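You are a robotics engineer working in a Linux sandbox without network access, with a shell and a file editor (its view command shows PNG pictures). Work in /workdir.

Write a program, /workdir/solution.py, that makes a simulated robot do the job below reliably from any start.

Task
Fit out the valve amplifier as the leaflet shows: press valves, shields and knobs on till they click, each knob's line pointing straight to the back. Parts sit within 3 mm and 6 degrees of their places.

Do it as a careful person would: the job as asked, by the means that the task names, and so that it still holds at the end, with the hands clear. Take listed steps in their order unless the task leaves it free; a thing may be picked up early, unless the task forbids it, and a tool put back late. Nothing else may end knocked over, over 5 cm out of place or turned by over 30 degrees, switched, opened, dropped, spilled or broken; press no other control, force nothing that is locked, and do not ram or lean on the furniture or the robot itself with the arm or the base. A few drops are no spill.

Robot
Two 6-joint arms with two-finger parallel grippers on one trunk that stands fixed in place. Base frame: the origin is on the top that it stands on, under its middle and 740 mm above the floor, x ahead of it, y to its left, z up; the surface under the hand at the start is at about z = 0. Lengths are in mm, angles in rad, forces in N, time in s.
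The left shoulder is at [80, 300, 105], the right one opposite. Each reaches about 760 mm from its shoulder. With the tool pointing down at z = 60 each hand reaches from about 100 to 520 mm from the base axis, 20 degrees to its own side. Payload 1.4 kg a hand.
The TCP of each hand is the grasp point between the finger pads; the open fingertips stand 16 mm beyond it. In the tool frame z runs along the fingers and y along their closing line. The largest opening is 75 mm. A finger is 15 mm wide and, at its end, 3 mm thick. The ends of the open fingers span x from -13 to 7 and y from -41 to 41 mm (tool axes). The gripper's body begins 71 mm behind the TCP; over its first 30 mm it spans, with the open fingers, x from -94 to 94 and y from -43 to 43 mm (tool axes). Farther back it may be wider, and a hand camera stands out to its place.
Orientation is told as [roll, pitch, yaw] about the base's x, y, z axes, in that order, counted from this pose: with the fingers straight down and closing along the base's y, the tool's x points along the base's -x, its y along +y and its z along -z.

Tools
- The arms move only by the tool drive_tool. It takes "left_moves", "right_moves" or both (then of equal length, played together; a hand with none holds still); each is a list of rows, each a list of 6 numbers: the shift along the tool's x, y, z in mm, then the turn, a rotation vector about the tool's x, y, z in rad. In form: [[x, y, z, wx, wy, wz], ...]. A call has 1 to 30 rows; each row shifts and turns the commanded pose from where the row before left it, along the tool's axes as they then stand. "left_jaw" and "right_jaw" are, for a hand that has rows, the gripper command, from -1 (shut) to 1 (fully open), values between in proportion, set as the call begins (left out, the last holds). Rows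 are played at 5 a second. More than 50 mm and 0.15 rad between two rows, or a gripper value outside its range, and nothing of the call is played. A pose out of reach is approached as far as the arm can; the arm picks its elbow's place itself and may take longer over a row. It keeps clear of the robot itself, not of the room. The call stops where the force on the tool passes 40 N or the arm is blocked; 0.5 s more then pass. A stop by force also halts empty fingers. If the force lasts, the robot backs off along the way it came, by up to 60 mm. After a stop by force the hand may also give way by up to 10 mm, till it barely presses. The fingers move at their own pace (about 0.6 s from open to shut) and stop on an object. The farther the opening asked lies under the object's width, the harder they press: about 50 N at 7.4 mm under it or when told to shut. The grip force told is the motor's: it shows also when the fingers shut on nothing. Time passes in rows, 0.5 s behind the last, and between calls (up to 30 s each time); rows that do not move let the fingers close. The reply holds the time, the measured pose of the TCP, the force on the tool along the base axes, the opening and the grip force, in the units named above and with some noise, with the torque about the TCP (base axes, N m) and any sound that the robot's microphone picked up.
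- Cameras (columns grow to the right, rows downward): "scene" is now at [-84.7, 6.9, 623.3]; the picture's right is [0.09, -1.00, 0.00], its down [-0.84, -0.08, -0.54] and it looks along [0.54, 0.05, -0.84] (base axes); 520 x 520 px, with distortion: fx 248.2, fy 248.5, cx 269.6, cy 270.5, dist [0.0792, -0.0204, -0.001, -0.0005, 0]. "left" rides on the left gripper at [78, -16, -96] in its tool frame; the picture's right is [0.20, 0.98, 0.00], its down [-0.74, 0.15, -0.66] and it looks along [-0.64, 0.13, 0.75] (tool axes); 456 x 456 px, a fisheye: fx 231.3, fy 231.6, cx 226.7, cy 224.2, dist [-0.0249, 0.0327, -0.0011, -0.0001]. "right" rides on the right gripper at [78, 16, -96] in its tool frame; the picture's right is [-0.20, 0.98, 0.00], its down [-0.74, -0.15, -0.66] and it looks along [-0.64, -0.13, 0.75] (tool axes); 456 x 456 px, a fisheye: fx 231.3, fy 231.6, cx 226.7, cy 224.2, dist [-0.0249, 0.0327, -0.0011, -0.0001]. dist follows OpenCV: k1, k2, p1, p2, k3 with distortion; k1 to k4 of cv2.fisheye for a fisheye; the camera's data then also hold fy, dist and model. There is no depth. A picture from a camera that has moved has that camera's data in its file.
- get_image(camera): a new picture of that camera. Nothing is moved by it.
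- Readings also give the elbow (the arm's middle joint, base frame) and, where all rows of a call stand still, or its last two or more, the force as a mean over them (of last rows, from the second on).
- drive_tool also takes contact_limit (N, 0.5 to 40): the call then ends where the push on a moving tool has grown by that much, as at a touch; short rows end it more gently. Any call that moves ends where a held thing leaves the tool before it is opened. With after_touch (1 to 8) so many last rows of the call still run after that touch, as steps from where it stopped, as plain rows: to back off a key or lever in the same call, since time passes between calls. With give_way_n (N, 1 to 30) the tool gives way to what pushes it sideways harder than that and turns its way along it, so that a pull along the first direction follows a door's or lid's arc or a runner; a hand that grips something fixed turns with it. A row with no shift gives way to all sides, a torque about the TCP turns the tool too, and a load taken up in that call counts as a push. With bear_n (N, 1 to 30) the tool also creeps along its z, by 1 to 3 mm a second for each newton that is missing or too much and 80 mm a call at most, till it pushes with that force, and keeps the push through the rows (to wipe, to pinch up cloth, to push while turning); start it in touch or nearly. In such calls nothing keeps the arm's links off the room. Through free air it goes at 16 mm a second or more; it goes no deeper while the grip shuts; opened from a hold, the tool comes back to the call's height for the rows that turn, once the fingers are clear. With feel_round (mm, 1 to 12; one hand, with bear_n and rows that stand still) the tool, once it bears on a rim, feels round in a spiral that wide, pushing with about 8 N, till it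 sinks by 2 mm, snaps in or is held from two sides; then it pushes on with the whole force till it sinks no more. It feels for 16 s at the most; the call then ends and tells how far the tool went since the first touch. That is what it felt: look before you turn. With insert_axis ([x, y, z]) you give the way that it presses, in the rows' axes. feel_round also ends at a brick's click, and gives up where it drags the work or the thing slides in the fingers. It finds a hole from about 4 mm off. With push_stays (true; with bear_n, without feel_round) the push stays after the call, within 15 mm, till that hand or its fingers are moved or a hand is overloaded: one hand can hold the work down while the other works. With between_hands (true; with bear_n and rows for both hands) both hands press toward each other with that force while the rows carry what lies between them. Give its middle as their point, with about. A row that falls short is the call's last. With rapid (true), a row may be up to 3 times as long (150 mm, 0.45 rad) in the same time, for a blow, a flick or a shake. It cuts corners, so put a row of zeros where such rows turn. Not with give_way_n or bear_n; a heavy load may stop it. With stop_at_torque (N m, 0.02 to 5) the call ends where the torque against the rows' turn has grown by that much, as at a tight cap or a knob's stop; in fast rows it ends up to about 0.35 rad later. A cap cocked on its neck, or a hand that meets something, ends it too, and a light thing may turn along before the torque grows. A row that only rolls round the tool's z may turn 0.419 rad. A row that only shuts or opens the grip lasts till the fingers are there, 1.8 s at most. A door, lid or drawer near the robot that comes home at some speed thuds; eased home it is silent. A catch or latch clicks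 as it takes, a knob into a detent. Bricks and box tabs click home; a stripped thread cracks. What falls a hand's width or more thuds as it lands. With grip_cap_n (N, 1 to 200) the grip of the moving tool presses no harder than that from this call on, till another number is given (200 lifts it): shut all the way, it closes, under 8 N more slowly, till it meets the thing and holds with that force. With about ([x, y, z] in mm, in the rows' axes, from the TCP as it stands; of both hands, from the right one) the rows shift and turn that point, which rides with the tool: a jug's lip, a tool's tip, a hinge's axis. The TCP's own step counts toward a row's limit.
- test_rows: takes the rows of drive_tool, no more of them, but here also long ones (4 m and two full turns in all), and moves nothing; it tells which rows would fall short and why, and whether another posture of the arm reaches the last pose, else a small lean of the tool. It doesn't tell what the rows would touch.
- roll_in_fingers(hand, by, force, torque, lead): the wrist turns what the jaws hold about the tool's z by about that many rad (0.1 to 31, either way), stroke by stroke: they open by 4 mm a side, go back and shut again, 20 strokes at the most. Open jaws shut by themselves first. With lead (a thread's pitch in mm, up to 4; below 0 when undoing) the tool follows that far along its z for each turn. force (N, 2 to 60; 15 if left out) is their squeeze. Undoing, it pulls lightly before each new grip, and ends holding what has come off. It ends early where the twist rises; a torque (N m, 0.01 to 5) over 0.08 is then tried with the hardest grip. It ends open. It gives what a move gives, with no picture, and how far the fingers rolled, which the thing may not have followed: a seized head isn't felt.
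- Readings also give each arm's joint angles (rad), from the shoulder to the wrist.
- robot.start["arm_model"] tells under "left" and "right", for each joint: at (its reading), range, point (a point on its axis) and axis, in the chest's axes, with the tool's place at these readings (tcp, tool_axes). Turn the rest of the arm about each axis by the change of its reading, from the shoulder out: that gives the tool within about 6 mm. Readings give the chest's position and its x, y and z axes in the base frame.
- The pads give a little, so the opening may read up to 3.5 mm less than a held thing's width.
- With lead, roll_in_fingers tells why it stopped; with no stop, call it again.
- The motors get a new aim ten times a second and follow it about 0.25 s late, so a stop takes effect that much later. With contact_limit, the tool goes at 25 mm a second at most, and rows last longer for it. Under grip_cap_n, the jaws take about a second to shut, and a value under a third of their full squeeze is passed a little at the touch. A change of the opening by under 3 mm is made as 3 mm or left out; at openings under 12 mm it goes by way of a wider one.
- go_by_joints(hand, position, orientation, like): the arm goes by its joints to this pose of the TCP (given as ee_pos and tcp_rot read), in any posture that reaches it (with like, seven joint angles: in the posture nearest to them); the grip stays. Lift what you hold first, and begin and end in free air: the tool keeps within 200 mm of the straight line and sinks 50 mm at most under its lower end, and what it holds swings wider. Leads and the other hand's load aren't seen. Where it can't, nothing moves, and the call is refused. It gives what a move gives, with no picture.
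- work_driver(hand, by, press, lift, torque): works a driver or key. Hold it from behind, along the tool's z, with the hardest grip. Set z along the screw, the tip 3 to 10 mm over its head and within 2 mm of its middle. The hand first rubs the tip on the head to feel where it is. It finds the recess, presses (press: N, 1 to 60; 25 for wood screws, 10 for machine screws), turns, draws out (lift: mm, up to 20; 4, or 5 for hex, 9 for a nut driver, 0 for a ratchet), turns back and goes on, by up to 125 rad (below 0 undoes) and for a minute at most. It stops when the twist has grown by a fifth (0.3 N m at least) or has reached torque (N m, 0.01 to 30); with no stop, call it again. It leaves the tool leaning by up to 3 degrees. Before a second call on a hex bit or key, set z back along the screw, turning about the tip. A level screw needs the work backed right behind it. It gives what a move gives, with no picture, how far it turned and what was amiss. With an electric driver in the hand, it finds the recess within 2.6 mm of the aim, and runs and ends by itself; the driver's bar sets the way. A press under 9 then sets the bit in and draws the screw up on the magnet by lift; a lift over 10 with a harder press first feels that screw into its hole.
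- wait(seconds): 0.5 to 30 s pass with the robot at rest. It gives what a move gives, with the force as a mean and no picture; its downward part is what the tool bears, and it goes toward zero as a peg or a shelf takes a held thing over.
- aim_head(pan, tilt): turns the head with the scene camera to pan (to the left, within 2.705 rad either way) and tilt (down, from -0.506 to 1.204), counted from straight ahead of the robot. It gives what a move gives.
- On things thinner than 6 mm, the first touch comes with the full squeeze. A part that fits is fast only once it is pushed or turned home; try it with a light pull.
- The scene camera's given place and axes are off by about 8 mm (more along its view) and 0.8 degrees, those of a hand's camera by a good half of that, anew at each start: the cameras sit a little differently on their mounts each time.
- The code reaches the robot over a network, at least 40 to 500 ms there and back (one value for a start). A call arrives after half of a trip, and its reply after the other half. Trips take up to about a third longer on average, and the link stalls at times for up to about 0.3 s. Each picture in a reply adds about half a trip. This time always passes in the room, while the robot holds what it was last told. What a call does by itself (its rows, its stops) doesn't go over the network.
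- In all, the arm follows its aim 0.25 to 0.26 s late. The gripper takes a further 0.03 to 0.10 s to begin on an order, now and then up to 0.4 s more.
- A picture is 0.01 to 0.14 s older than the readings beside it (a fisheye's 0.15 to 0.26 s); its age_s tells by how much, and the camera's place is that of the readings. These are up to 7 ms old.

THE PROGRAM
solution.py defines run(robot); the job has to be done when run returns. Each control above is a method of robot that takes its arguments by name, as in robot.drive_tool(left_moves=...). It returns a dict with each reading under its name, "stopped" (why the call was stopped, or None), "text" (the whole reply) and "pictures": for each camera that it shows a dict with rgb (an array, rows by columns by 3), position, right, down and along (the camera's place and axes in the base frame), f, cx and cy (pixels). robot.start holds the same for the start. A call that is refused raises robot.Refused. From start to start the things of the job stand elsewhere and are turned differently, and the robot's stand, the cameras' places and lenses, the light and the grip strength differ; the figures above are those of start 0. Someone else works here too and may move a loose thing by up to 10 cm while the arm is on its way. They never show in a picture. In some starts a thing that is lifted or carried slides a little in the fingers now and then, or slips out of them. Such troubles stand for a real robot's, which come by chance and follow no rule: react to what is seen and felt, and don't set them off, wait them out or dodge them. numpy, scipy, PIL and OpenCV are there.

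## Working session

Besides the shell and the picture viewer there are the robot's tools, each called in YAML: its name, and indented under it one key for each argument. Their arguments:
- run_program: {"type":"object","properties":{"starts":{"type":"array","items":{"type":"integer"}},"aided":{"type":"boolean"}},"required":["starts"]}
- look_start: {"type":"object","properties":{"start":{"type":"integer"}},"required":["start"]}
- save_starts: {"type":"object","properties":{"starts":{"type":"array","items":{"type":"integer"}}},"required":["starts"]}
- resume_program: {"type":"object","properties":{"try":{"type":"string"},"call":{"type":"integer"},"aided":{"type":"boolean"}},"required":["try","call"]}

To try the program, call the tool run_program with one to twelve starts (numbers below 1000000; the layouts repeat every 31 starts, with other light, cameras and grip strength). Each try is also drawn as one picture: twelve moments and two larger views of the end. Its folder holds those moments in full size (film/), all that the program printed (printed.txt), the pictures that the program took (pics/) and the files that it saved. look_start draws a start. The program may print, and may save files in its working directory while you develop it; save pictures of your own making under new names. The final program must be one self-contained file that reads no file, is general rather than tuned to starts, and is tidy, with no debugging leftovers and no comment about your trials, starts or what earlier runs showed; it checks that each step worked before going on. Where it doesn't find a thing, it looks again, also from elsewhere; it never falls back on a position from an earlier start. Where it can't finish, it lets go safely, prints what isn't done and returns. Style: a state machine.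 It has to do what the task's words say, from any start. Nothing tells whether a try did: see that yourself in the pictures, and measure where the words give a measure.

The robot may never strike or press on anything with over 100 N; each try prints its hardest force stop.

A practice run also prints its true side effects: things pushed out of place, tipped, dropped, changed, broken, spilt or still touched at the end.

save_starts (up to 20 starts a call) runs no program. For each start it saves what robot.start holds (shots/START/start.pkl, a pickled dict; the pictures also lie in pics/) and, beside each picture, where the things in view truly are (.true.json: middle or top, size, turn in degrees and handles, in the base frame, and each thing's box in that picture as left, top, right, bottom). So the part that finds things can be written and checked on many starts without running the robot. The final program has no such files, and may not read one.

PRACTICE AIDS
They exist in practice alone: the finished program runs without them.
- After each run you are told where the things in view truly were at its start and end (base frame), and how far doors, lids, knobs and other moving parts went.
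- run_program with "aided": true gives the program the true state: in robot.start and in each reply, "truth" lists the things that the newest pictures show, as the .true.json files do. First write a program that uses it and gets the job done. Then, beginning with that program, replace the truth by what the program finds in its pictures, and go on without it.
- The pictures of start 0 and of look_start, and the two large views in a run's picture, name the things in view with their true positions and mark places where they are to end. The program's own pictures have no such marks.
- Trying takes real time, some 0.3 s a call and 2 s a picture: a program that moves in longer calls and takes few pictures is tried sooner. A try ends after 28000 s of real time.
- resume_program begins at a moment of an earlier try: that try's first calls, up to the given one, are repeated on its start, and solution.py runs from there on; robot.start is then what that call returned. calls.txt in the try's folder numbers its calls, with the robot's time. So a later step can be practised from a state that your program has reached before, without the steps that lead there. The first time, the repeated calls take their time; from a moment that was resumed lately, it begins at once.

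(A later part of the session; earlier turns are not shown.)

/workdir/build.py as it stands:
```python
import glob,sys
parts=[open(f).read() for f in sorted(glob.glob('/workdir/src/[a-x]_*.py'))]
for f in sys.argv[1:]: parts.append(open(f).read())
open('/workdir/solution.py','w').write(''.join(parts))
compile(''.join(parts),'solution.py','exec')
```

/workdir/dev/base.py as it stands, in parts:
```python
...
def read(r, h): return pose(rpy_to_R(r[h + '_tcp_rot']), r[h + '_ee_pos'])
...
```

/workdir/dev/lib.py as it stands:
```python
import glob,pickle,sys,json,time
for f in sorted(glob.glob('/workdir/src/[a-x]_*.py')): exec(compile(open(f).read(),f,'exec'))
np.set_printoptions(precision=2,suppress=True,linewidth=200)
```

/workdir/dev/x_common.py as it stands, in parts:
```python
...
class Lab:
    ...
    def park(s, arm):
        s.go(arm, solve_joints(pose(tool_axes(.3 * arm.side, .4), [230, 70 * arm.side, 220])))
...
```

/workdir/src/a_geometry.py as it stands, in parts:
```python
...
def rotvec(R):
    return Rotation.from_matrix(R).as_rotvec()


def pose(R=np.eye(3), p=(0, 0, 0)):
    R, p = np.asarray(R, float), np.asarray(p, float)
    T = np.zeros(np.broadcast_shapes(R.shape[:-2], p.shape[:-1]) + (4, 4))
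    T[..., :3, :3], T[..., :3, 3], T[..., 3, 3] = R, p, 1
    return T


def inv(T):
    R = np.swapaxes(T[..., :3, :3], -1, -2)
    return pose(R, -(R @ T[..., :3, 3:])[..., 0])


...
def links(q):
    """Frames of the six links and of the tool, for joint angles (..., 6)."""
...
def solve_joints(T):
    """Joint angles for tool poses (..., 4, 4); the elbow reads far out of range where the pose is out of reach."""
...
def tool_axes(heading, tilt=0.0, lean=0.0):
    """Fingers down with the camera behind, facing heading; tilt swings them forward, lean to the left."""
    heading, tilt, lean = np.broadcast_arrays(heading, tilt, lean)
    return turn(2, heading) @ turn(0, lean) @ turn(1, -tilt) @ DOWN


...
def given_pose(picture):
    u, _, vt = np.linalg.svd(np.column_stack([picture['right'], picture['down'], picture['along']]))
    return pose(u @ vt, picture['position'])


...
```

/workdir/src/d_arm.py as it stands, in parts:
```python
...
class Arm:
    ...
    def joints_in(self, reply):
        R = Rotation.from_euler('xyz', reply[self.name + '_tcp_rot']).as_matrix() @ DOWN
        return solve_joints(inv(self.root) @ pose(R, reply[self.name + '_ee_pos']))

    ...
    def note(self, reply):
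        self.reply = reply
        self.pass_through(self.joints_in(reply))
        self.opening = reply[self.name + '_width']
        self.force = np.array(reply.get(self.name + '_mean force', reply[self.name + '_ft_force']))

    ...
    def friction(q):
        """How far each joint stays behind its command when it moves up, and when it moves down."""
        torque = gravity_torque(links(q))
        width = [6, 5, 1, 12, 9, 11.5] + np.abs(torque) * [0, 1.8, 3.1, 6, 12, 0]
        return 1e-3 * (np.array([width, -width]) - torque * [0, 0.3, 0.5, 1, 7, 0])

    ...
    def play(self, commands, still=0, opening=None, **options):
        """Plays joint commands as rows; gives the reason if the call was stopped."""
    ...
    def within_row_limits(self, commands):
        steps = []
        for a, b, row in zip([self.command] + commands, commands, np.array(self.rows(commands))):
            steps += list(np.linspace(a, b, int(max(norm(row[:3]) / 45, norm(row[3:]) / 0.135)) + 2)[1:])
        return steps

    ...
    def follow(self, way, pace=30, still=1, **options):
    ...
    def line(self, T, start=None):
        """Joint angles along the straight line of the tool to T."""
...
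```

```bash
cd /workdir && cut -c1-200 runs/010_start22/printed.txt | head -120
```

```text
315 views
cal 24 20.22; cal 23 7.88; cal 0 0.24; cal 22 8.34; cal 24 2.43; cal 22 1.01; cal 24 0.52; cal 24 0.78; cal 20 0.72; cal 21 0.8; cal 20 0.46; cal 26 0.71; 
off [ 0.2   0.9   0.59  3.19 -0.57  0.67] mount [0.07 0.24 0.33] [-0.24  1.57 -6.48] base [ 0.33 -1.66  2.8 ]
236 views
cal 26 15.43; cal 24 5.07; cal 25 3.42; cal 21 1.08; cal 20 0.6; cal 21 0.38; cal 19 0.32; cal 20 1.2; cal 16 0.22; cal 21 1.2; cal 28 0.36; cal 22 0.42; 
off [ 0.17 -0.08 -0.33 -2.28  1.5   2.01] mount [-0.35  0.15  0.44] [-0.11  0.19  6.17] base [-0.06 -0.38  2.45]
PLAN rectifier valve (np.float64(9.204692837800124), 60, 10)
at p [-0.17  0.58 -0.18] [0.09 0.21 0.04] F [ 0.4 -0.5  1.9] lead [  9.  10.  17. -16.  -4.  14.] w 54.1 0.0  []
0.5324958818656911
settled p [-0.27  0.04  0.46] [-0.   -0.62  0.1 ] F [3.9 1.3 1.7] lead [  8. -21.  19. -14. -12. -10.] w 54.1 0.1  []
grip p [-0.35  0.17  0.53] [-0.12 -0.78  0.35] F [3.96 1.04 1.55] lead [  5. -21.  18. -12.  -7.  -7.] w 35.1 33.9  []
lifted p [ 0.19 -1.86 29.27] [ 0.29  0.39 -0.37] F [-0.8  0.9 -3.6] lead [  0. -21. -22.  13.   3.   1.] w 35.1 33.2  []
hover p [ 1.28 -0.59 -3.22] [ 0.11  0.1  -0.28] F [ 4.86 -3.06  2.03] lead [ -3. -28.  11.  -8.  -3.   7.] w 35.1 33.5  []
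seen p [ 0.59  0.54 -3.89] [ 0.42  0.17 -0.37] F [ 4.86 -3.06  2.03] lead [ -2. -26.   8.  -6.  -3.   7.] w 35.1 33.5  []
1.4715039075376246
settled p [-1.57  0.48 -0.4 ] [-0.34 -0.16 -0.36] F [ 1.6 -2.9  0. ] lead [  6. -29.  10. -15.  -7. -12.] w 35.1 33.3  []
seen p [-2.21  0.36 -0.67] [-0.41 -0.16 -0.2 ] F [ 1.6 -2.9  0. ] lead [  8. -26.   8. -11.  -9.  -7.] w 35.1 33.3  []
down p [-2.15 -1.33  7.09] [-0.13 -0.25 -0.38] F [0.6 0.7 6.3] lead [ -1.  21.  14. -16.  -2.  -7.] w 35.1 34.3  []
push 5 p [-0.36 -0.01  8.07] [-0.19 -0.3   0.05] F [-2.82  2.18  2.42] lead [ 2. 34. -3. 19. -4.  4.] w 35.1 33.6  []
push 8 p [ 0.28 -0.36  6.75] [0.03 0.12 0.1 ] F [-3.99  2.73  4.36] lead [ 1. 38. 10. 17. -4.  4.] w 35.1 33.7  []
push 12 p [ 0.63 -0.69  4.15] [0.21 0.46 0.11] F [-3.58  1.88  8.12] lead [ 1. 44. 30. 11. -5.  6.] w 35.1 33.9  []
push 16 p [ 0.55 -0.57  2.39] [0.26 0.52 0.08] F [ 1.5  -1.5  16.75] lead [ 1. 52. 57. -5. -5.  7.] w 35.1 33.6  []
push 20 p [-0.49  0.16  1.06] [-0.13  0.03  0.06] F [ 0.36 -0.62 19.94] lead [-1. 73. 62.  0. -7. 10.] w 35.1 33.5  []
push 24 p [-0.62  0.33 -3.41] [0.13 0.38 0.11] F [-0.55  0.29 20.84] lead [-1. 83. 70. 10. -6.  6.] w 35.1 33.4  ['heard: snap']
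push 28 p [-1.6   1.04 -5.97] [0.27 0.62 0.02] F [ 0.5  -1.18 27.18] lead [ -1.  96.  93. -15.  -6.   9.] w 35.1 33.0  []
push 32 p [-2.06  0.97 -9.19] [ 0.07  0.48 -0.03] F [ 0.57 -0.65 30.83] lead [ -2. 113.  98. -18.  -9.   7.] w 35.1 33.1  []
push 35 p [ -2.28   0.74 -10.35] [-0.02  0.16 -0.14] F [-0.03 -0.51 35.  ] lead [ -2. 131. 109. -23. -10.   7.] w 35.1 33.3  []
[(array([ 56.,  55., 100.]), 0, 167.0)]
relaxed p [-0.12  0.38 -0.45] [-0.49 -1.29 -0.03] F [ 1.7 -1.1  7.4] lead [-1. 15. 18. -9. -8.  1.] w 34.8 33.0  []
[(array([ 56.,  55., 100.]), 0, 167.0)]
open p [-1.48  0.94 -3.86] [-0.15 -0.97 -0.35] F [0.4  0.53 2.64] lead [-2. 13.  9. -5. -7. -0.] w 53.8 0.0  []
back p [-5.35  9.73 48.34] [-0.05 -0.77  0.11] F [-0.8 -0.4 -3. ] lead [  7. -28. -16.  14.  -8.  15.] w 53.8 0.1  []
PLAN power valve (np.float64(9.195587852951109), 68, 10)
at p [-0.87 -1.93 -1.31] [ 0.04  0.32 -0.25] F [-0.7  1.1  1.6] lead [ -4.  10.  13. -14.   0.  -9.] w 47.8 0.0  []
2.478560502513444
settled p [ 2.48  0.03 -0.1 ] [-0.15 -1.17  0.31] F [ 3.9 -1.4  2. ] lead [  5. -23.  14.  -7.   2.  -6.] w 47.8 0.1  []
grip p [ 3.01  0.28 -0.62] [-0.05 -1.25  0.38] F [ 3.42 -1.02  1.24] lead [  6. -23.  14.  -6.   2.  -5.] w 27.3 57.3  []
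lifted p [ 1.34 -2.22 30.85] [ 0.   -0.14 -0.69] F [-1.   0.8 -3.1] lead [ -3. -22. -14.  13.   0.   6.] w 26.8 56.8  []
hover p [ 0.28 -0.44 -1.88] [0.04 0.28 0.02] F [ 6.08 -5.94  3.73] lead [ -9. -32.  16. -15.  14.  -1.] w 26.8 56.7  []
seen p [-0.67  0.51 -2.87] [ 0.26  0.4  -0.05] F [ 6.08 -5.94  3.73] lead [ -9. -29.  12. -13.  13.  -1.] w 26.8 56.7  []
3.6665791268204466
settled p [-0.65  0.46  3.51] [-0.68 -1.16  0.08] F [ 6.4 -6.5  3. ] lead [ -5. -32.  14. -12.   8.  10.] w 26.8 57.4  []
seen p [-1.28  0.49  3.23] [-0.71 -1.1   0.06] F [ 6.4 -6.5  3. ] lead [ -5. -29.   8.  -8.   9.  10.] w 26.8 57.4  []
down p [ 2.17  1.3  16.93] [-0.94 -0.93  0.22] F [ 1.4 -3.8 13.6] lead [  5.  30.  42. -34.  -5.   8.] w 26.8 56.8  []
push 5 p [ 0.48 -1.78 18.76] [ 0.06  0.   -0.23] F [-4.43  5.5   1.01] lead [-4. 34.  1. 25.  0. -4.] w 26.8 57.6  []
push 8 p [ 0.79 -2.48 17.83] [-0.04  0.05 -0.24] F [-3.17  3.16  5.13] lead [-2. 44. 15. 21. -3. -4.] w 26.8 57.0  []
push 12 p [ 0.92 -2.46 17.46] [ 0.07  0.1  -0.23] F [ 2.87 -3.41 14.27] lead [ 0. 49. 50. 12. -1. -4.] w 26.8 56.7  []
push 16 p [ 0.3  -1.73 16.72] [ 0.03  0.06 -0.23] F [ 2.23 -3.12 18.16] lead [ 2. 65. 67. 13. -2. -6.] w 26.8 57.1  []
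push 20 p [-0.07 -1.28 16.2 ] [-0.18 -0.12 -0.24] F [ 0.36 -1.29 19.91] lead [ 3. 86. 76. 16. -2. -9.] w 26.8 56.6  []
push 24 p [-0.88 -0.67 13.91] [ 0.03  0.19 -0.29] F [-0.9  -0.96 22.18] lead [  3. 105.  83.  23.   0. -10.] w 26.8 57.0  []
push 28 p [-0.7  -0.87 12.35] [-0.05  0.13 -0.27] F [-0.11 -1.05 27.01] lead [  5. 121. 102.  12.   1.  -9.] w 26.8 57.1  []
push 32 p [-1.17 -0.45  8.48] [ 0.22  0.41 -0.06] F [ 0.97 -2.66 30.82] lead [  6. 137. 111.  18.   1.  -9.] w 26.8 57.1  []
push 35 p [-1.86  0.24  7.47] [-0.33 -0.05  0.02] F [ 0.   -1.48 35.26] lead [  6. 163. 113.  11.   2.  -7.] w 26.8 56.4  []
[(array([ 59., -51., 109.]), 2, -136.0)]
relaxed p [-1.47 -1.52 19.32] [-1.5  -1.39 -0.06] F [-1.   1.8  3.6] lead [ -1.  16.  21. -10.  -5.   2.] w 26.8 57.1  []
[(array([ 59., -51., 109.]), 2, -136.0)]
open p [ 1.09  0.62 18.2 ] [-1.32 -1.41  0.4 ] F [-0.41  0.61  1.59] lead [ -3.  14.  21. -10.  -0.   2.] w 47.8 0.1  []
back p [-0.62  8.61 59.57] [-1.37 -1.5   0.38] F [-6.7  5.8 -5.8] lead [  2.  15. -12.  14.  -1.   8.] w 47.8 0.1  []
PLAN small preamp valve (np.float64(6.946952189051441), 44, 40)
at p [ 0.42 -1.2  -1.2 ] [-0.21  0.2  -0.08] F [-1.6 -2.1  3.2] lead [  7.  -2.  15. -12.  -8.  16.] w 36.9 0.1  []
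0.3254618016331636
settled p [0.07 0.29 0.14] [-0.27 -0.16 -0.94] F [ 1.4 -3.   2.9] lead [  6. -15.  17. -13.  -6.  11.] w 36.9 0.0  []
grip p [-0.05  0.3  -0.26] [-0.26 -0.16 -0.96] F [ 0.83 -2.06  2.27] lead [ 11. -15.  16. -10.  -7.  12.] w 19.5 31.0  []
lifted p [-0.25 -1.23 29.6 ] [ 0.05  0.24 -0.09] F [-0.1  3.1 -3.8] lead [ -1.   0. -21.  16.  12.  -7.] w 19.5 30.6  []
hover p [ 0.76 -0.11 -0.87] [ 0.18 -0.27 -0.36] F [ 0.15 -0.29  2.94] lead [ -5.   7.  15. -13.  10.   4.] w 19.5 30.4  []
seen p [ 0.74 -1.18 -0.54] [ 0.08 -0.38 -0.43] F [ 0.15 -0.29  2.94] lead [ -3.   9.  12. -12.   9.   5.] w 19.5 30.4  []
0.6830191394989799
settled p [-0.33 -0.11 -0.25] [-0.7  -0.7   0.08] F [ 1.9 -3.5  1.3] lead [ -1. -27.  14. -15.  12.  -6.] w 19.5 30.8  []
seen p [-0.39  0.3  -1.6 ] [-0.65 -0.62  0.07] F [ 1.9 -3.5  1.3] lead [ -1. -25.  11. -13.  12.  -6.] w 19.5 30.8  []
down p [1.46 0.34 4.95] [-0.09  0.22  0.25] F [-1.7  0.3  4.1] lead [  5.  12.  20. -23.  -2.   2.] w 19.5 31.0  []
push 5 p [-1.75 -0.94  5.05] [ 0.04  0.43 -0.26] F [ 0.03 -0.34  3.21] lead [-2. 17. 27. 55.  1.  4.] w 19.5 31.0  []
push 8 p [-2.13 -0.72  2.62] [ 0.19  0.62 -0.27] F [ 0.4  -1.47  6.79] lead [ 3. 28. 41. 85. -1.  8.] w 19.5 31.3  []
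push 12 p [-2.87 -0.01 -0.7 ] [ 0.28  0.81 -0.24] F [-0.1  -1.63 11.27] lead [  4.  42.  62. 119.  -0.  10.] w 19.5 30.7  []
push 16 p [-4.19  0.29 -5.57] [ 0.23  1.02 -0.46] F [-1.43 -1.56 16.18] lead [  5.  59.  78. 156.   3.  12.] w 19.5 30.7  ['heard: snap']
push 20 p [ -6.35   2.19 -12.3 ] [ 0.71  1.31 -0.62] F [-2.54 -0.45 21.29] lead [  9.  79.  96. 180.   7.  17.] w 19.5 31.2  []
push 24 p [ -7.15   2.03 -14.24] [ 0.32  1.18 -0.8 ] F [-5.4   2.11 29.38] lead [ 12. 110. 125. 186.  13.  15.] w 19.5 30.5  []
push 28 p [ -7.39   1.8  -16.48] [ 0.26  1.09 -1.  ] F [-7.23  3.51 31.6 ] lead [ 17. 136. 137. 223.  19.  18.] w 19.5 30.7  []
push 32 p [ -7.71   0.95 -28.07] [ 0.85  1.51 -1.31] F [-6.23  1.78 31.93] lead [ 23. 139. 139. 277.  29.  14.] w 19.5 30.8  []
push 35 p [ -1.89  -3.51 -17.3 ] [-1.19 -0.68 -0.89] F [-1.1  2.8  4.4] lead [0. 0. 0. 0. 0. 0.] w 19.5 31.2 stopped in row 3 (left hand): the force on the tool passed its limit at 44 N (the readings 
[(array([  0., -55.,  84.]), 0, -151.0)]
relaxed p [ -1.47  -4.43 -16.  ] [-1.49 -0.96 -0.92] F [0.2 3.8 1.6] lead [-1. -2.  2.  0.  1. -1.] w 19.5 31.1  ['stops so far: 1, the hardest at 44 N']
[(array([  0., -55.,  84.]), 0, -151.0)]
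open p [ -1.06   0.33 -20.58] [-0.39 -0.2  -0.65] F [0.05 2.1  0.75] lead [  2. -10.   3. -15.   8.  -0.] w 36.7 0.0  ['stops so far: 1, the hardest at 44 N']
back p [-25.65  18.84  -1.82] [ 1.88  2.   -1.12] F [ 0.6 -0.6 -3.5] lead [ -3. -47. -16. -13.  26. -10.] w 36.7 0.0  ['stops so far: 1, the hardest at 44 N']
PLAN valve shield (np.float64(3.726156305813941), 52, 20)
at p [-0.94 -1.71 -1.69] [-0.2  -0.12  0.64] F [1.  0.3 3.1] lead [12. 17.  3. -7. 10. 26.] w 43.9 0.1  ['stops so far: 1, the hardest at 44 N']
1.479646278545895
settled p [-0.51 -1.19  0.71] [-0.23 -1.05 -0.3 ] F [3.7 2.5 0.6] lead [10. -7. -2. 20. -5. 29.] w 43.9 0.0  ['stops so far: 1, the hardest at 44 N']
grip p [-0.99 -1.62  0.84] [-0.34 -0.98 -0.35] F [3.18 0.89 0.22] lead [10. -6. -1. 17. -4. 29.] w 26.8 33.6  ['stops so far: 1, the hardest at 44 N']
lifted p [ 0.33 -4.38 27.65] [-0.29 -0.18 -0.91] F [-1.8  0.1 -4.5] lead [ -2.  -7. -35.  24.  19.  -2.] w 26.8 33.7  ['stops so far: 1, the hardest at 44 N']
hover p [ 0.28 -3.81 -3.55] [-0.37  0.02 -0.28] F [3.07 5.47 3.46] lead [ -7. -12. -12.  -3.  15.  14.] w 26.8 33.7  ['stops so far: 1, the hardest at 44 N']
seen p [-0.93 -2.81 -4.3 ] [-0.4   0.13  0.03] F [3.07 5.47 3.46] lead [ -8. -11. -15.  -1.  15.  14.] w 26.8 33.7  ['stops so far: 1, the hardest at 44 N']
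1.9240339942569595
settled p [ 0.6  -0.16  1.56] [ 0.91 -0.3   0.37] F [-1.2 -0.6 -3.6] lead [ -5.  -6. -43.   4.  13.  -3.] w 26.8 33.6  ['stops so far: 1, the hardest at 44 N']
seen p [ 1.46 -1.25  1.48] [ 0.83 -0.4   0.14] F [-1.2 -0.6 -3.6] lead [ -5.  -5. -44.   5.  15.  -4.] w 26.8 33.6  ['stops so far: 1, the hardest at 44 N']
down p [-2.43 -2.46  5.49] [0.3  0.08 0.46] F [3.9 3.5 5.7] lead [ 5.  5. -6. -6.  5. 12.] w 26.8 33.2  ['stops so far: 1, the hardest at 44 N']
push 5 p [-1.37 -3.39  5.31] [-0.05 -0.02  0.31] F [-0.96 -2.47  4.07] lead [  4.  49. -19.  33.  -1.  14.] w 26.8 33.6  ['stops so far: 1, the hardest at 44 N']
push 8 p [-1.51 -3.57  4.74] [-0.23  0.11  0.31] F [-2.66 -5.04  6.81] lead [  5.  69. -17.  41.   7.  19.] w 26.8 33.1  ['stops so far: 1, the hardest at 44 N']
push 12 p [-1.43 -3.24  4.45] [-0.72  0.08  0.36] F [-2.59 -4.21 11.85] lead [ 4. 88. -3. 41. 15. 22.] w 26.8 33.3  ['stops so far: 1, the hardest at 44 N']
push 16 p [-2.02 -2.88  3.95] [-1.    0.57 -0.02] F [-1.96 -3.58 16.12] lead [ 5. 99. 21. 31. 24. 22.] w 26.5 32.9  ['stops so far: 1, the hardest at 44 N']
push 20 p [-2.29 -2.93  2.69] [-1.21  0.76 -0.12] F [-2.33 -4.42 20.79] lead [  2. 109.  43.  16.  30.  21.] w 26.5 33.1  ['stops so far: 1, the hardest at 44 N']
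push 24 p [-3.38 -4.45 -1.53] [-1.76  1.18 -0.21] F [-0.74 -1.6  24.93] lead [  4. 114.  63.  -2.  38.  19.] w 26.5 33.3  ['stops so far: 1, the hardest at 44 N']
push 28 p [ -2.27  -2.69 -19.53] [-2.02  1.51 -0.48] F [ 0.4  -0.94 22.96] lead [  2. 104.  61.   5.  42.  13.] w 26.5 32.9  ['heard: snap', 'stops so far: 1, the hardest at 44 N']
push 32 p [ -2.84  -2.99 -25.64] [-0.34  0.42 -0.34] F [-1.25 -0.35 33.71] lead [  4. 140.  98. -33.  48.  13.] w 26.5 32.6  ['stops so far: 1, the hardest at 44 N']
push 35 p [ -0.73  -1.28 -19.77] [ 0.61 -0.61 -0.01] F [-1.45  0.33 39.18] lead [0. 0. 0. 0. 0. 0.] w 26.5 32.4 stopped in row 4 (right hand): the force on the tool passed its limit at 40 N (the readi
[(array([  0., -55.,  87.]), 0, -95.0)]
relaxed p [ -0.86  -0.62 -18.28] [ 0.92 -0.95  0.12] F [-1.3 -0.3  2.8] lead [ 2.  1. -0.  0. -1.  2.] w 26.5 32.7  ['stops so far: 2, the hardest at 44 N']
[(array([  0., -55.,  87.]), 0, -95.0)]
open p [ -1.07   6.01 -17.95] [ 2.38 -0.89  0.54] F [-0.93  1.12  2.22] lead [ -6.   0.   1.  22. -17.   2.] w 44.5 0.1  ['stops so far: 2, the hardest at 44 N']
back p [-16.35   2.69   9.75] [1.48 0.1  0.74] F [-0.5 -1.8 -3.4] lead [  7. -37. -18.   2. -16.  12.] w 44.5 0.0  ['stops so far: 2, the hardest at 44 N']
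PLAN control knob (np.float64(3.1761226087680794), 12, 0)
at p [-3.15 -3.67 -2.67] [-1.06  0.8   0.07] F [-0.1  0.1  1.9] lead [ -0.   6.   7. -20.  20.  -8.] w 44.5 0.2  ['stops so far: 2, the hardest at 44 N']
1.170518654819
settled p [ 0.11 -0.01  1.17] [ 0.73 -1.08 -0.38] F [4.3 3.  0.9] lead [ -5. -20.   5. -17.  19.   9.] w 44.5 0.1  ['stops so far: 2, the hardest at 44 N']
grip p [0.17 0.16 1.16] [ 0.75 -1.11 -0.55] F [2.79 1.97 0.97] lead [ -5. -20.   5. -18.  19.   6.] w 20.3 31.2  ['stops so far: 2, the hardest at 44 N']
lifted p [-4.63 -1.43 27.29] [-0.56  1.23  0.16] F [ 0.  -1.4 -3.7] lead [  7. -24. -26.   5.  10. -13.] w 20.3 30.9  ['stops so far: 2, the hardest at 44 N']
hover p [-0.27 -2.5  -1.98] [-0.6   0.49 -0.27] F [1.27 2.41 2.09] lead [ -6. -15.  10. -18. -11. -13.] w 20.3 30.1  ['stops so far: 2, the hardest at 44 N']
seen p [-1.24 -1.71 -2.23] [-0.61  0.55  0.01] F [1.27 2.41 2.09] lead [ -6. -15.   9. -18. -10. -14.] w 20.3 30.1  ['stops so far: 2, the hardest at 44 N']
0.46205260165038486
settled p [-0.33 -0.58  0.02] [ 0.47 -0.42 -0.45] F [2.5 2.9 2.1] lead [ -5. -34.  13. -22.   9. -15.] w 20.3 30.8  ['stops so far: 2, the hardest at 44 N']
```

```bash
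cd /workdir && cat > dev/x2.py <<'E'
def run(robot):
    L = Lab(robot); A, B = L.arms['left'], L.arms['right']; out = []
    def rec(tag, arm): out.append((tag, arm.name, arm.reply['time_s'], arm.command.copy(), arm.joints_in(arm.reply), np.array(arm.reply[arm.name + '_joint angles']), arm.reply[arm.name + '_ee_pos']))
    for arm in (A, B):
        for k, (r, z, t) in enumerate(((280, 200, .4), (450, 230, .7))):
            q = solve_joints(pose(tool_axes(-.9 * arm.side, t), [r * np.cos(.9), -arm.side * r * np.sin(.9), z]))
            arm.follow([arm.q, q], still=0); rec('moved', arm)
            for i in range(5):
                arm.note(robot.wait(seconds=.5 if i < 4 else 5)); rec('wait', arm)
            p = robot.get_image(camera=arm.name)['pictures'][arm.name]
            out.append(('cam', arm.name, given_pose(p), arm.root @ links(arm.joints_in(arm.reply))[6] @ arm.cal.nominal_mount, arm.camera_bias))
            arm.note(robot.wait(seconds=.5)); rec('wait', arm)
            for d in (1, -1, 1):
                for i in range(26):
                    arm.play([arm.command + d * np.array([1.5, 3, 3, 2.5, 2, 2]) * 1e-3], still=1); rec('ramp', arm)
        L.park(arm)
    pickle.dump(out, open('log.pkl', 'wb'))
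E
python3 build.py dev/x_common.py dev/x2.py
```

```text
(no output)
```

run_program:
  starts: [22]
  aided: true

```text
start 22: the program ran to its end; ended at 431 s after 348 calls; force stops 0; side effects: none; picture: runs/011_start22/film.png
truly, at the start (base frame, mm): small preamp valve middle [261.0, 403.0, 39.0], turned -93.0 degrees; small preamp valve middle [258.0, 341.0, 39.0], turned -93.0 degrees; small preamp valve middle [255.0, 279.0, 39.0], turned -93.0 degrees; valve shield middle [327.0, -183.0, 40.0], turned -90.0 degrees; valve shield middle [327.0, -245.0, 40.0], turned -90.0 degrees; valve shield middle [327.0, -307.0, 40.0], turned -90.0 degrees; power valve middle [328.0, 338.0, 53.0], turned -93.0 degrees; power valve middle [325.0, 276.0, 53.0], turned -93.0 degrees; rectifier valve middle [331.0, 400.0, 55.0], turned -93.0 degrees; control knob middle [255.0, -176.0, 18.0], turned -90.0 degrees; control knob middle [255.0, -222.0, 18.0], turned -90.0 degrees; control knob middle [195.0, -273.0, 14.0], turned -31.0 degrees; control knob middle [255.0, -314.0, 18.0], turned -90.0 degrees; red patch plug middle [444.0, -365.0, 7.0], turned -90.0 degrees; valve board middle [286.0, 340.0, 11.0], turned -93.0 degrees; red patch plug middle [444.0, -405.0, 7.0], turned -90.0 degrees
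truly, at the end (base frame, mm): small preamp valve middle [261.0, 403.0, 39.0], turned -93.0 degrees; small preamp valve middle [258.0, 341.0, 39.0], turned -93.0 degrees; small preamp valve middle [255.0, 279.0, 39.0], turned -93.0 degrees; valve shield middle [327.0, -183.0, 40.0], turned -90.0 degrees; valve shield middle [327.0, -245.0, 40.0], turned -90.0 degrees; valve shield middle [327.0, -307.0, 40.0], turned -90.0 degrees; power valve middle [328.0, 338.0, 53.0], turned -93.0 degrees; power valve middle [325.0, 276.0, 53.0], turned -93.0 degrees; rectifier valve middle [331.0, 400.0, 55.0], turned -93.0 degrees; control knob middle [255.0, -176.0, 18.0], turned -90.0 degrees; control knob middle [255.0, -222.0, 18.0], turned -90.0 degrees; control knob middle [195.0, -273.0, 14.0], turned -31.0 degrees; control knob middle [255.0, -314.0, 18.0], turned -90.0 degrees; valve board middle [286.0, 340.0, 11.0], turned -93.0 degrees; red patch lead middle [329.0, -385.0, 3.0]; blue patch lead middle [329.0, -455.0, 3.0]
```

```bash
cd /workdir && cat > dev/t_id.py <<'E'
exec(open('/workdir/dev/lib.py').read())
L=pickle.load(open('runs/011_start22/log.pkl','rb'))
R=[]
for e in L:
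    if e[0]=='cam': print('cam',e[1],e[3][:3,3]-e[2][:3,3],rotvec(e[3][:3,:3]@e[2][:3,:3].T)*1e3,'start',e[4][1],rotvec(e[4][0])*1e3)
    elif e[0]!='ramp': print(e[0],e[2],((e[3]-e[4])*1e3).round(1),e[6])
    else: R.append(e)
im=np.full((4*250,6*250,3),255,np.uint8)
for k in range(4):
    c=np.array([e[3] for e in R[k*78:k*78+78]])*1e3;q=np.array([e[4] for e in R[k*78:k*78+78]])*1e3
    for j in range(6):
        o=np.array([j*250+30,k*250+220]);c0=min(c[:,j].min(),q[:,j].min())
        cv2.line(im,tuple(o),tuple(o+[200,-200]),(200,200,200))
        for i in range(78): cv2.circle(im,tuple((o+2.4*np.array([c[i,j]-c0,-(q[i,j]-c0)])).astype(int)),2,[(255,0,0),(0,150,0),(0,0,255)][i//26],-1)
cv2.imwrite('/tmp/a.png',im[...,::-1])
E
python3 dev/t_id.py
```

```text
moved 3.7 [-12.6 -22.5  25.  -23.6  11.6   3.7] [235.3, 80.8, 200.3]
wait 4.9 [-11.2 -21.5  22.8 -16.4  10.5   4.1] [235.9, 79.7, 200.3]
wait 6.2 [-10.9 -21.2  22.6 -16.4  10.4   4.3] [235.8, 79.7, 200.3]
wait 7.4 [-10.3 -23.   24.1 -18.2   9.1   4.9] [235.8, 79.7, 200.2]
wait 8.6 [-10.  -22.6  23.4 -17.8   9.    5.2] [235.7, 79.7, 200.1]
wait 14.4 [ -9.8 -21.7  21.7 -17.1   9.7   3.5] [235.5, 79.8, 199.9]
cam left [ 1.31 -0.3  -0.01] [ 0.39 -0.52 -1.05] start [ 0.63 -0.03 -0.53] [ 0.05 -1.14 -1.16]
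wait 16.0 [ -9.7 -21.1  20.8 -16.8   9.7   3.6] [235.4, 79.9, 199.8]
moved 107.9 [ -7.7  13.1 -12.3 -21.6  -7.3 -15.9] [341.0, -53.0, 231.4]
wait 109.3 [ -7.6  14.  -13.6 -19.1  -6.6 -12. ] [340.9, -53.4, 231.6]
wait 110.6 [ -7.9  12.3 -11.  -20.   -6.4 -12.2] [341.2, -53.6, 231.7]
wait 111.8 [ -7.8  14.  -13.9 -16.9  -6.5 -12.1] [341.2, -53.7, 231.8]
wait 113.0 [ -7.6  13.5 -12.8 -17.5  -6.6 -12. ] [341.2, -53.8, 231.9]
wait 118.8 [ -6.8  12.4 -10.6 -17.6  -5.8 -12.9] [341.1, -54.4, 232.2]
cam left [ 1.13 -0.23 -0.46] [ 0.74 -0.34 -1.55] start [ 0.63 -0.03 -0.53] [ 0.05 -1.14 -1.16]
wait 120.3 [ -6.6  11.9  -9.5 -18.1  -5.9 -12.7] [341.1, -54.5, 232.3]
moved 219.1 [  6.9 -13.8  20.3 -23.7 -13.2   7.8] [233.3, -81.3, 201.2]
wait 220.3 [  5.8 -13.8  19.5 -18.8 -12.8   6.7] [233.7, -80.3, 201.2]
wait 221.6 [  6.2 -14.5  20.3 -19.9 -13.8   8.9] [233.7, -80.4, 201.2]
wait 222.8 [  5.9 -14.1  19.6 -19.6 -13.6   8.6] [233.6, -80.4, 201.1]
wait 224.1 [  5.6 -13.8  18.9 -19.2 -13.5   8.3] [233.5, -80.4, 201.0]
wait 229.8 [  5.7 -12.8  17.2 -18.5 -13.6   8.5] [233.4, -80.6, 200.8]
cam right [ 0.14 -0.15  0.13] [ 1.36 -0.57 -0.23] start [-0.07 -0.01 -0.11] [ 0.8  -1.01 -1.12]
wait 231.4 [  6.  -13.3  17.4 -19.3 -13.7   8.7] [233.4, -80.7, 200.7]
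moved 323.9 [ -5.1  22.1 -34.9 -18.   -9.7 -13.1] [338.6, 50.7, 227.6]
wait 325.1 [ -3.9  17.4 -25.2 -16.   -9.7 -10.7] [340.5, 52.1, 229.3]
wait 326.3 [ -3.7  16.9 -23.6 -17.   -9.8 -10.5] [340.6, 52.1, 229.5]
wait 327.6 [ -3.5  18.  -25.7 -14.1 -10.  -10.3] [340.8, 52.2, 229.6]
wait 328.8 [ -3.7  17.5 -24.2 -15.1  -8.6 -12. ] [340.9, 52.2, 229.8]
wait 334.5 [ -2.5  15.2 -19.7 -16.3  -9.3 -11.1] [341.6, 52.4, 230.3]
cam right [0.43 0.11 0.13] [ 0.46  0.08 -1.46] start [-0.07 -0.01 -0.11] [ 0.8  -1.01 -1.12]
wait 336.1 [ -2.3  16.9 -22.  -13.6  -9.4 -11. ] [341.7, 52.4, 230.5]
```

View /tmp/a.png

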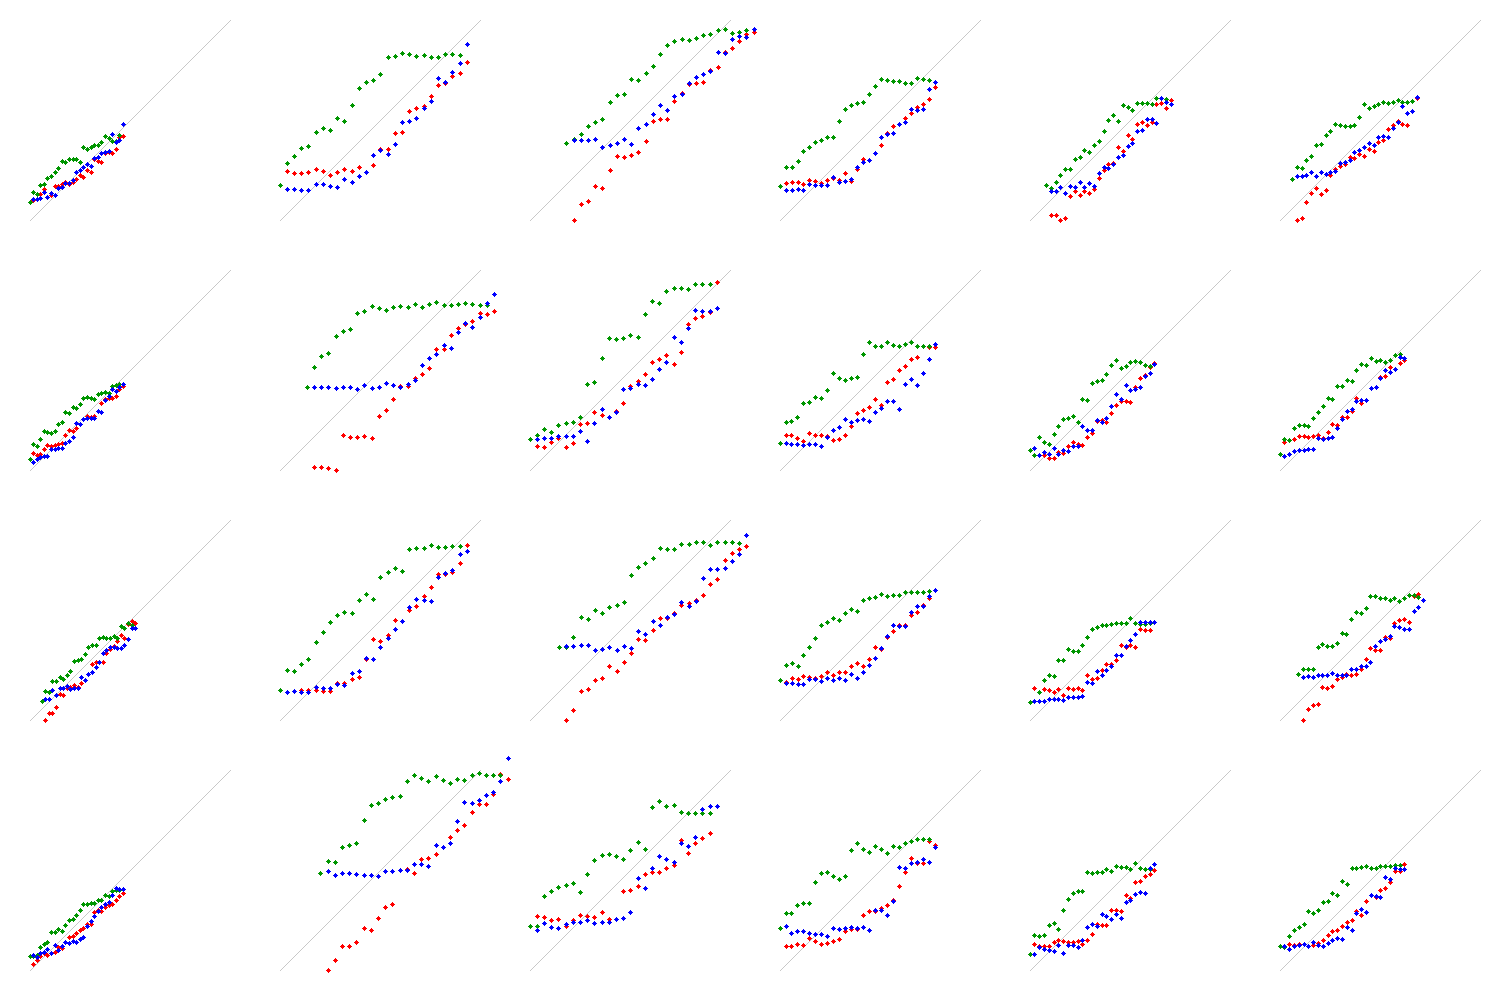

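```bash
cd /workdir && cat > dev/x2.py <<'E'
def run(robot):
    L = Lab(robot); A, B = L.arms['left'], L.arms['right']; rng = np.random.default_rng(1)
    def ja(arm):
        c = np.delete(arm.reply[arm.name + '_joint angles'], 2); s = arm.side
        return np.array([-s * c[0], c[1], c[2] - np.pi / 2, c[3], s * (c[4] - np.pi / 2), -s * c[5]])
    for arm in (A, B):
        for k, (r, z, t) in enumerate(((280, 200, .4), (450, 230, .7))):
            q = solve_joints(pose(tool_axes(-.9 * arm.side, t), [r * np.cos(.9), -arm.side * r * np.sin(.9), z]))
            arm.follow([arm.q, q], still=3)
            for name, use, back, n in (('wrist fast', [1, 0, 0, 1, 1, 1], 20, 1), ('wrist slow', [1, 0, 0, 1, 1, 1], 20, 3), ('wrist small', [1, 0, 0, 1, 1, 1], 8, 1), ('all', [1] * 6, 25, 2), ('j4', [0, 0, 0, 1, 0, 0], 15, 1)):
                use = np.array(use); out = []; cams = []
                arm.follow([arm.q, q], still=1); arm.play([arm.q], still=1); hold = arm.command.copy(); q0 = arm.q
                for i in range(8):
                    up, dn = arm.friction(q); t = q + rng.uniform(-4, 4, 6) * 1e-3
                    b = np.where(use, t - back * 1e-3 + dn, hold); c = np.where(use, t + up, hold)
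                    arm.play([b, b, b] + list(np.linspace(b, c, n + 1)[1:]), still=3)
                    p = robot.get_image(camera=arm.name)['pictures'][arm.name]
                    Tc = inv(arm.root) @ given_pose(p) @ inv(arm.cal.nominal_mount); qc = solve_joints(Tc)
                    out.append(np.where(use, qc - t, qc - q0) * 1e3); cams.append(np.r_[links(arm.q)[6, :3, 3] - Tc[:3, 3], links(ja(arm))[6, :3, 3] - Tc[:3, 3], (ja(arm) - qc) * 1e3, (arm.q - qc) * 1e3])
                out = np.array(out); cams = np.array(cams)
                print(arm.name, r, name, 'mean', out.mean(0).round(1), 'std', out.std(0).round(1))
            print('   read-cam', cams.mean(0).round(1), '\n   std', cams.std(0).round(1))
        L.park(arm)
E
python3 build.py dev/x_common.py dev/x2.py
```

```text
(no output)
```

run_program:
  starts: [22]
  aided: true

```text
start 22: the program crashed; ended at 79 s after 60 calls; force stops 0; side effects: none; picture: runs/012_start22/film.png
truly, at the start (base frame, mm): small preamp valve middle [261.0, 403.0, 39.0], turned -93.0 degrees; small preamp valve middle [258.0, 341.0, 39.0], turned -93.0 degrees; small preamp valve middle [255.0, 279.0, 39.0], turned -93.0 degrees; valve shield middle [327.0, -183.0, 40.0], turned -90.0 degrees; valve shield middle [327.0, -245.0, 40.0], turned -90.0 degrees; valve shield middle [327.0, -307.0, 40.0], turned -90.0 degrees; power valve middle [328.0, 338.0, 53.0], turned -93.0 degrees; power valve middle [325.0, 276.0, 53.0], turned -93.0 degrees; rectifier valve middle [331.0, 400.0, 55.0], turned -93.0 degrees; control knob middle [255.0, -176.0, 18.0], turned -90.0 degrees; control knob middle [255.0, -222.0, 18.0], turned -90.0 degrees; control knob middle [195.0, -273.0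, 14.0], turned -31.0 degrees; control knob middle [255.0, -314.0, 18.0], turned -90.0 degrees; red patch plug middle [444.0, -365.0, 7.0], turned -90.0 degrees; valve board middle [286.0, 340.0, 11.0], turned -93.0 degrees; red patch plug middle [444.0, -405.0, 7.0], turned -90.0 degrees
truly, at the end (base frame, mm): small preamp valve middle [261.0, 403.0, 39.0], turned -93.0 degrees; small preamp valve middle [258.0, 341.0, 39.0], turned -93.0 degrees; small preamp valve middle [255.0, 279.0, 39.0], turned -93.0 degrees; valve shield middle [327.0, -183.0, 40.0], turned -90.0 degrees; valve shield middle [327.0, -245.0, 40.0], turned -90.0 degrees; valve shield middle [327.0, -307.0, 40.0], turned -90.0 degrees; power valve middle [328.0, 338.0, 53.0], turned -93.0 degrees; power valve middle [325.0, 276.0, 53.0], turned -93.0 degrees; rectifier valve middle [331.0, 400.0, 55.0], turned -93.0 degrees; control knob middle [255.0, -176.0, 18.0], turned -90.0 degrees; control knob middle [255.0, -222.0, 18.0], turned -90.0 degrees; control knob middle [195.0, -273.0, 14.0], turned -31.0 degrees; control knob middle [255.0, -314.0, 18.0], turned -90.0 degrees; red patch plug middle [444.0, -365.0, 7.0], turned -90.0 degrees; valve amplifier chassis middle [285.0, 50.0, 56.0], turned -90.0 degrees; red patch plug middle [444.0, -405.0, 7.0], turned -90.0 degrees
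left 280 wrist fast mean [ 2.3 -1.3 -1.7  7.3 -0.4  2.2] std [3.5 0.5 0.8 3.5 3.7 3.6]
left 280 wrist slow mean [-0.5 -2.7 -0.2  7.3  0.7  0.7] std [2.5 0.4 0.4 3.6 2.7 3.3]
left 280 wrist small mean [ 0.9 -2.9  0.5  4.1 -0.9  0.8] std [2.6 0.4 0.9 3.8 1.4 1.9]
Traceback (most recent call last):
  File "solution.py", line 857, in run
    arm.play([b, b, b] + list(np.linspace(b, c, n + 1)[1:]), still=3)
    ~~~~~~~~^^^^^^^^^^^^^^^^^^^^^^^^^^^^^^^^^^^^^^^^^^^^^^^^^^^^^^^^^
  File "solution.py", line 664, in play
    reply = self.robot.drive_tool(**options)
Refused: row 1 steps farther than a row can; nothing moved
```

```bash
cd /workdir && head -14 runs/012_start22/printed.txt
```

```text
left 280 wrist fast mean [ 2.3 -1.3 -1.7  7.3 -0.4  2.2] std [3.5 0.5 0.8 3.5 3.7 3.6]
left 280 wrist slow mean [-0.5 -2.7 -0.2  7.3  0.7  0.7] std [2.5 0.4 0.4 3.6 2.7 3.3]
left 280 wrist small mean [ 0.9 -2.9  0.5  4.1 -0.9  0.8] std [2.6 0.4 0.9 3.8 1.4 1.9]
Traceback (most recent call last):
  File "solution.py", line 857, in run
    arm.play([b, b, b] + list(np.linspace(b, c, n + 1)[1:]), still=3)
    ~~~~~~~~^^^^^^^^^^^^^^^^^^^^^^^^^^^^^^^^^^^^^^^^^^^^^^^^^^^^^^^^^
  File "solution.py", line 664, in play
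    reply = self.robot.drive_tool(**options)
```

```bash
cd /workdir && python3 - <<'E'
s=open('dev/x2.py').read()
s=s.replace("(('wrist fast', [1, 0, 0, 1, 1, 1], 20, 1), ('wrist slow', [1, 0, 0, 1, 1, 1], 20, 3), ('wrist small', [1, 0, 0, 1, 1, 1], 8, 1), ('all', [1] * 6, 25, 2), ('j4', [0, 0, 0, 1, 0, 0], 15, 1))","(('wrist same', [1, 0, 0, 1, 1, 1], 20, 1), ('wrist slow same', [1, 0, 0, 1, 1, 1], 12, 12), ('wrist slow', [1, 0, 0, 1, 1, 1], 12, 12), ('all same', [1] * 6, 25, 2), ('all slow same', [1] * 6, 15, 16), ('j4 same', [0, 0, 0, 1, 0, 0], 15, 1))")
s=s.replace("rng.uniform(-4, 4, 6) * 1e-3","rng.uniform(-4, 4, 6) * 1e-3 * ('same' not in name)")
s=s.replace("arm.play([b, b, b] + list(np.linspace(b, c, n + 1)[1:]), still=3)","arm.play(arm.within_row_limits([b, b, b] + list(np.linspace(b, c, n + 1)[1:])), still=3)").replace("for arm in (A, B):","for arm in (A,):")
open('dev/x2.py','w').write(s)
E
python3 build.py dev/x_common.py dev/x2.py
```

```text
(no output)
```

run_program:
  starts: [22]
  aided: true

```text
start 22: the program ran to its end; ended at 406 s after 220 calls; force stops 0; side effects: none; picture: runs/013_start22/film.png
truly, at the start (base frame, mm): small preamp valve middle [261.0, 403.0, 39.0], turned -93.0 degrees; small preamp valve middle [258.0, 341.0, 39.0], turned -93.0 degrees; small preamp valve middle [255.0, 279.0, 39.0], turned -93.0 degrees; valve shield middle [327.0, -183.0, 40.0], turned -90.0 degrees; valve shield middle [327.0, -245.0, 40.0], turned -90.0 degrees; valve shield middle [327.0, -307.0, 40.0], turned -90.0 degrees; power valve middle [328.0, 338.0, 53.0], turned -93.0 degrees; power valve middle [325.0, 276.0, 53.0], turned -93.0 degrees; rectifier valve middle [331.0, 400.0, 55.0], turned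 -93.0 degrees; control knob middle [255.0, -176.0, 18.0], turned -90.0 degrees; control knob middle [255.0, -222.0, 18.0], turned -90.0 degrees; control knob middle [195.0, -273.0, 14.0], turned -31.0 degrees; control knob middle [255.0, -314.0, 18.0], turned -90.0 degrees; red patch plug middle [444.0, -365.0, 7.0], turned -90.0 degrees; valve board middle [286.0, 340.0, 11.0], turned -93.0 degrees; red patch plug middle [444.0, -405.0, 7.0], turned -90.0 degrees
truly, at the end (base frame, mm): small preamp valve middle [261.0, 403.0, 39.0], turned -93.0 degrees; small preamp valve middle [258.0, 341.0, 39.0], turned -93.0 degrees; small preamp valve middle [255.0, 279.0, 39.0], turned -93.0 degrees; valve shield middle [327.0, -183.0, 40.0], turned -90.0 degrees; valve shield middle [327.0, -245.0, 40.0], turned -90.0 degrees; valve shield middle [327.0, -307.0, 40.0], turned -90.0 degrees; power valve middle [328.0, 338.0, 53.0], turned -93.0 degrees; power valve middle [325.0, 276.0, 53.0], turned -93.0 degrees; rectifier valve middle [331.0, 400.0, 55.0], turned -93.0 degrees; control knob middle [255.0, -176.0, 18.0], turned -90.0 degrees; control knob middle [255.0, -222.0, 18.0], turned -90.0 degrees; control knob middle [195.0, -273.0, 14.0], turned -31.0 degrees; control knob middle [255.0, -314.0, 18.0], turned -90.0 degrees; red patch plug middle [444.0, -365.0, 7.0], turned -90.0 degrees; red patch plug middle [444.0, -405.0, 7.0], turned -90.0 degrees; red patch lead middle [329.0, -385.0, 3.0]
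left 280 wrist same mean [-0.  -2.3  0.2  6.   1.   1.3] std [3.3 0.4 0.7 3.5 2.  2. ]
left 280 wrist slow same mean [-3.  -3.3 -1.2 14.7  1.1 -1.2] std [3.1 0.6 1.6 2.7 2.2 3.6]
left 280 wrist slow mean [ -8.9  -3.4  -4.5  28.8   5.1 -10.9] std [2.1 0.5 3.  4.  3.  3.1]
left 280 all same mean [ -5.9  -7.3 -18.1  35.5   1.3  -8.3] std [3.4 2.5 4.6 3.4 2.5 2.4]
left 280 all slow same mean [ -6.8 -16.4 -14.3  34.8   2.1  -6.9] std [2.2 3.1 2.4 1.8 2.5 2.5]
left 280 j4 same mean [-2.7 -3.1 -8.8 36.9  0.1 -5.9] std [1.6 1.2 1.1 3.6 0.5 0.5]
   read-cam [ 1.1 -0.2 -0.3  1.1 -0.1 -0.3  2.9  2.5 -0.7 -1.9 -0.9  3.6  2.8  2.4 -0.6 -2.2 -1.2  3.5] 
   std [0.1 0.1 0.1 0.2 0.2 0.3 0.5 0.8 0.8 0.9 0.5 0.7 0.7 0.5 0.9 0.7 0.8 0.6]
left 450 wrist same mean [-4.3 -6.3  4.3 27.2  4.6 -5.9] std [2.5 1.2 0.9 7.  2.9 2.9]
left 450 wrist slow same mean [-5.5 -4.4 -4.5 31.7  6.7 -5.5] std [1.3 1.4 2.2 2.2 2.8 1.9]
left 450 wrist slow mean [-4.8 -8.1 -2.9 36.   8.7 -6.5] std [1.2 1.1 1.3 5.8 3.1 1.6]
left 450 all same mean [ -4.8 -19.8  -5.2  38.4   9.6  -7.3] std [4.  4.1 7.1 4.7 3.8 3. ]
left 450 all slow same mean [ -4.8 -17.9 -10.5  33.2   8.5  -6.9] std [0.9 4.1 4.  3.9 2.3 2. ]
left 450 j4 same mean [-3.  -5.6 -8.4 30.8  2.  -3. ] std [0.8 0.4 5.1 4.7 0.8 0.3]
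   read-cam [ 1.2 -0.3 -0.3  1.2 -0.3 -0.5  1.9  3.9 -3.2 -0.4 -1.3  2.3  1.8  3.8 -3.8  0.1 -0.8  1.9] 
   std [0.1 0.1 0.1 0.2 0.2 0.3 0.6 0.4 1.2 1.  0.6 0.2 0.4 0.7 1.6 1.2 0.7 0.6]
```

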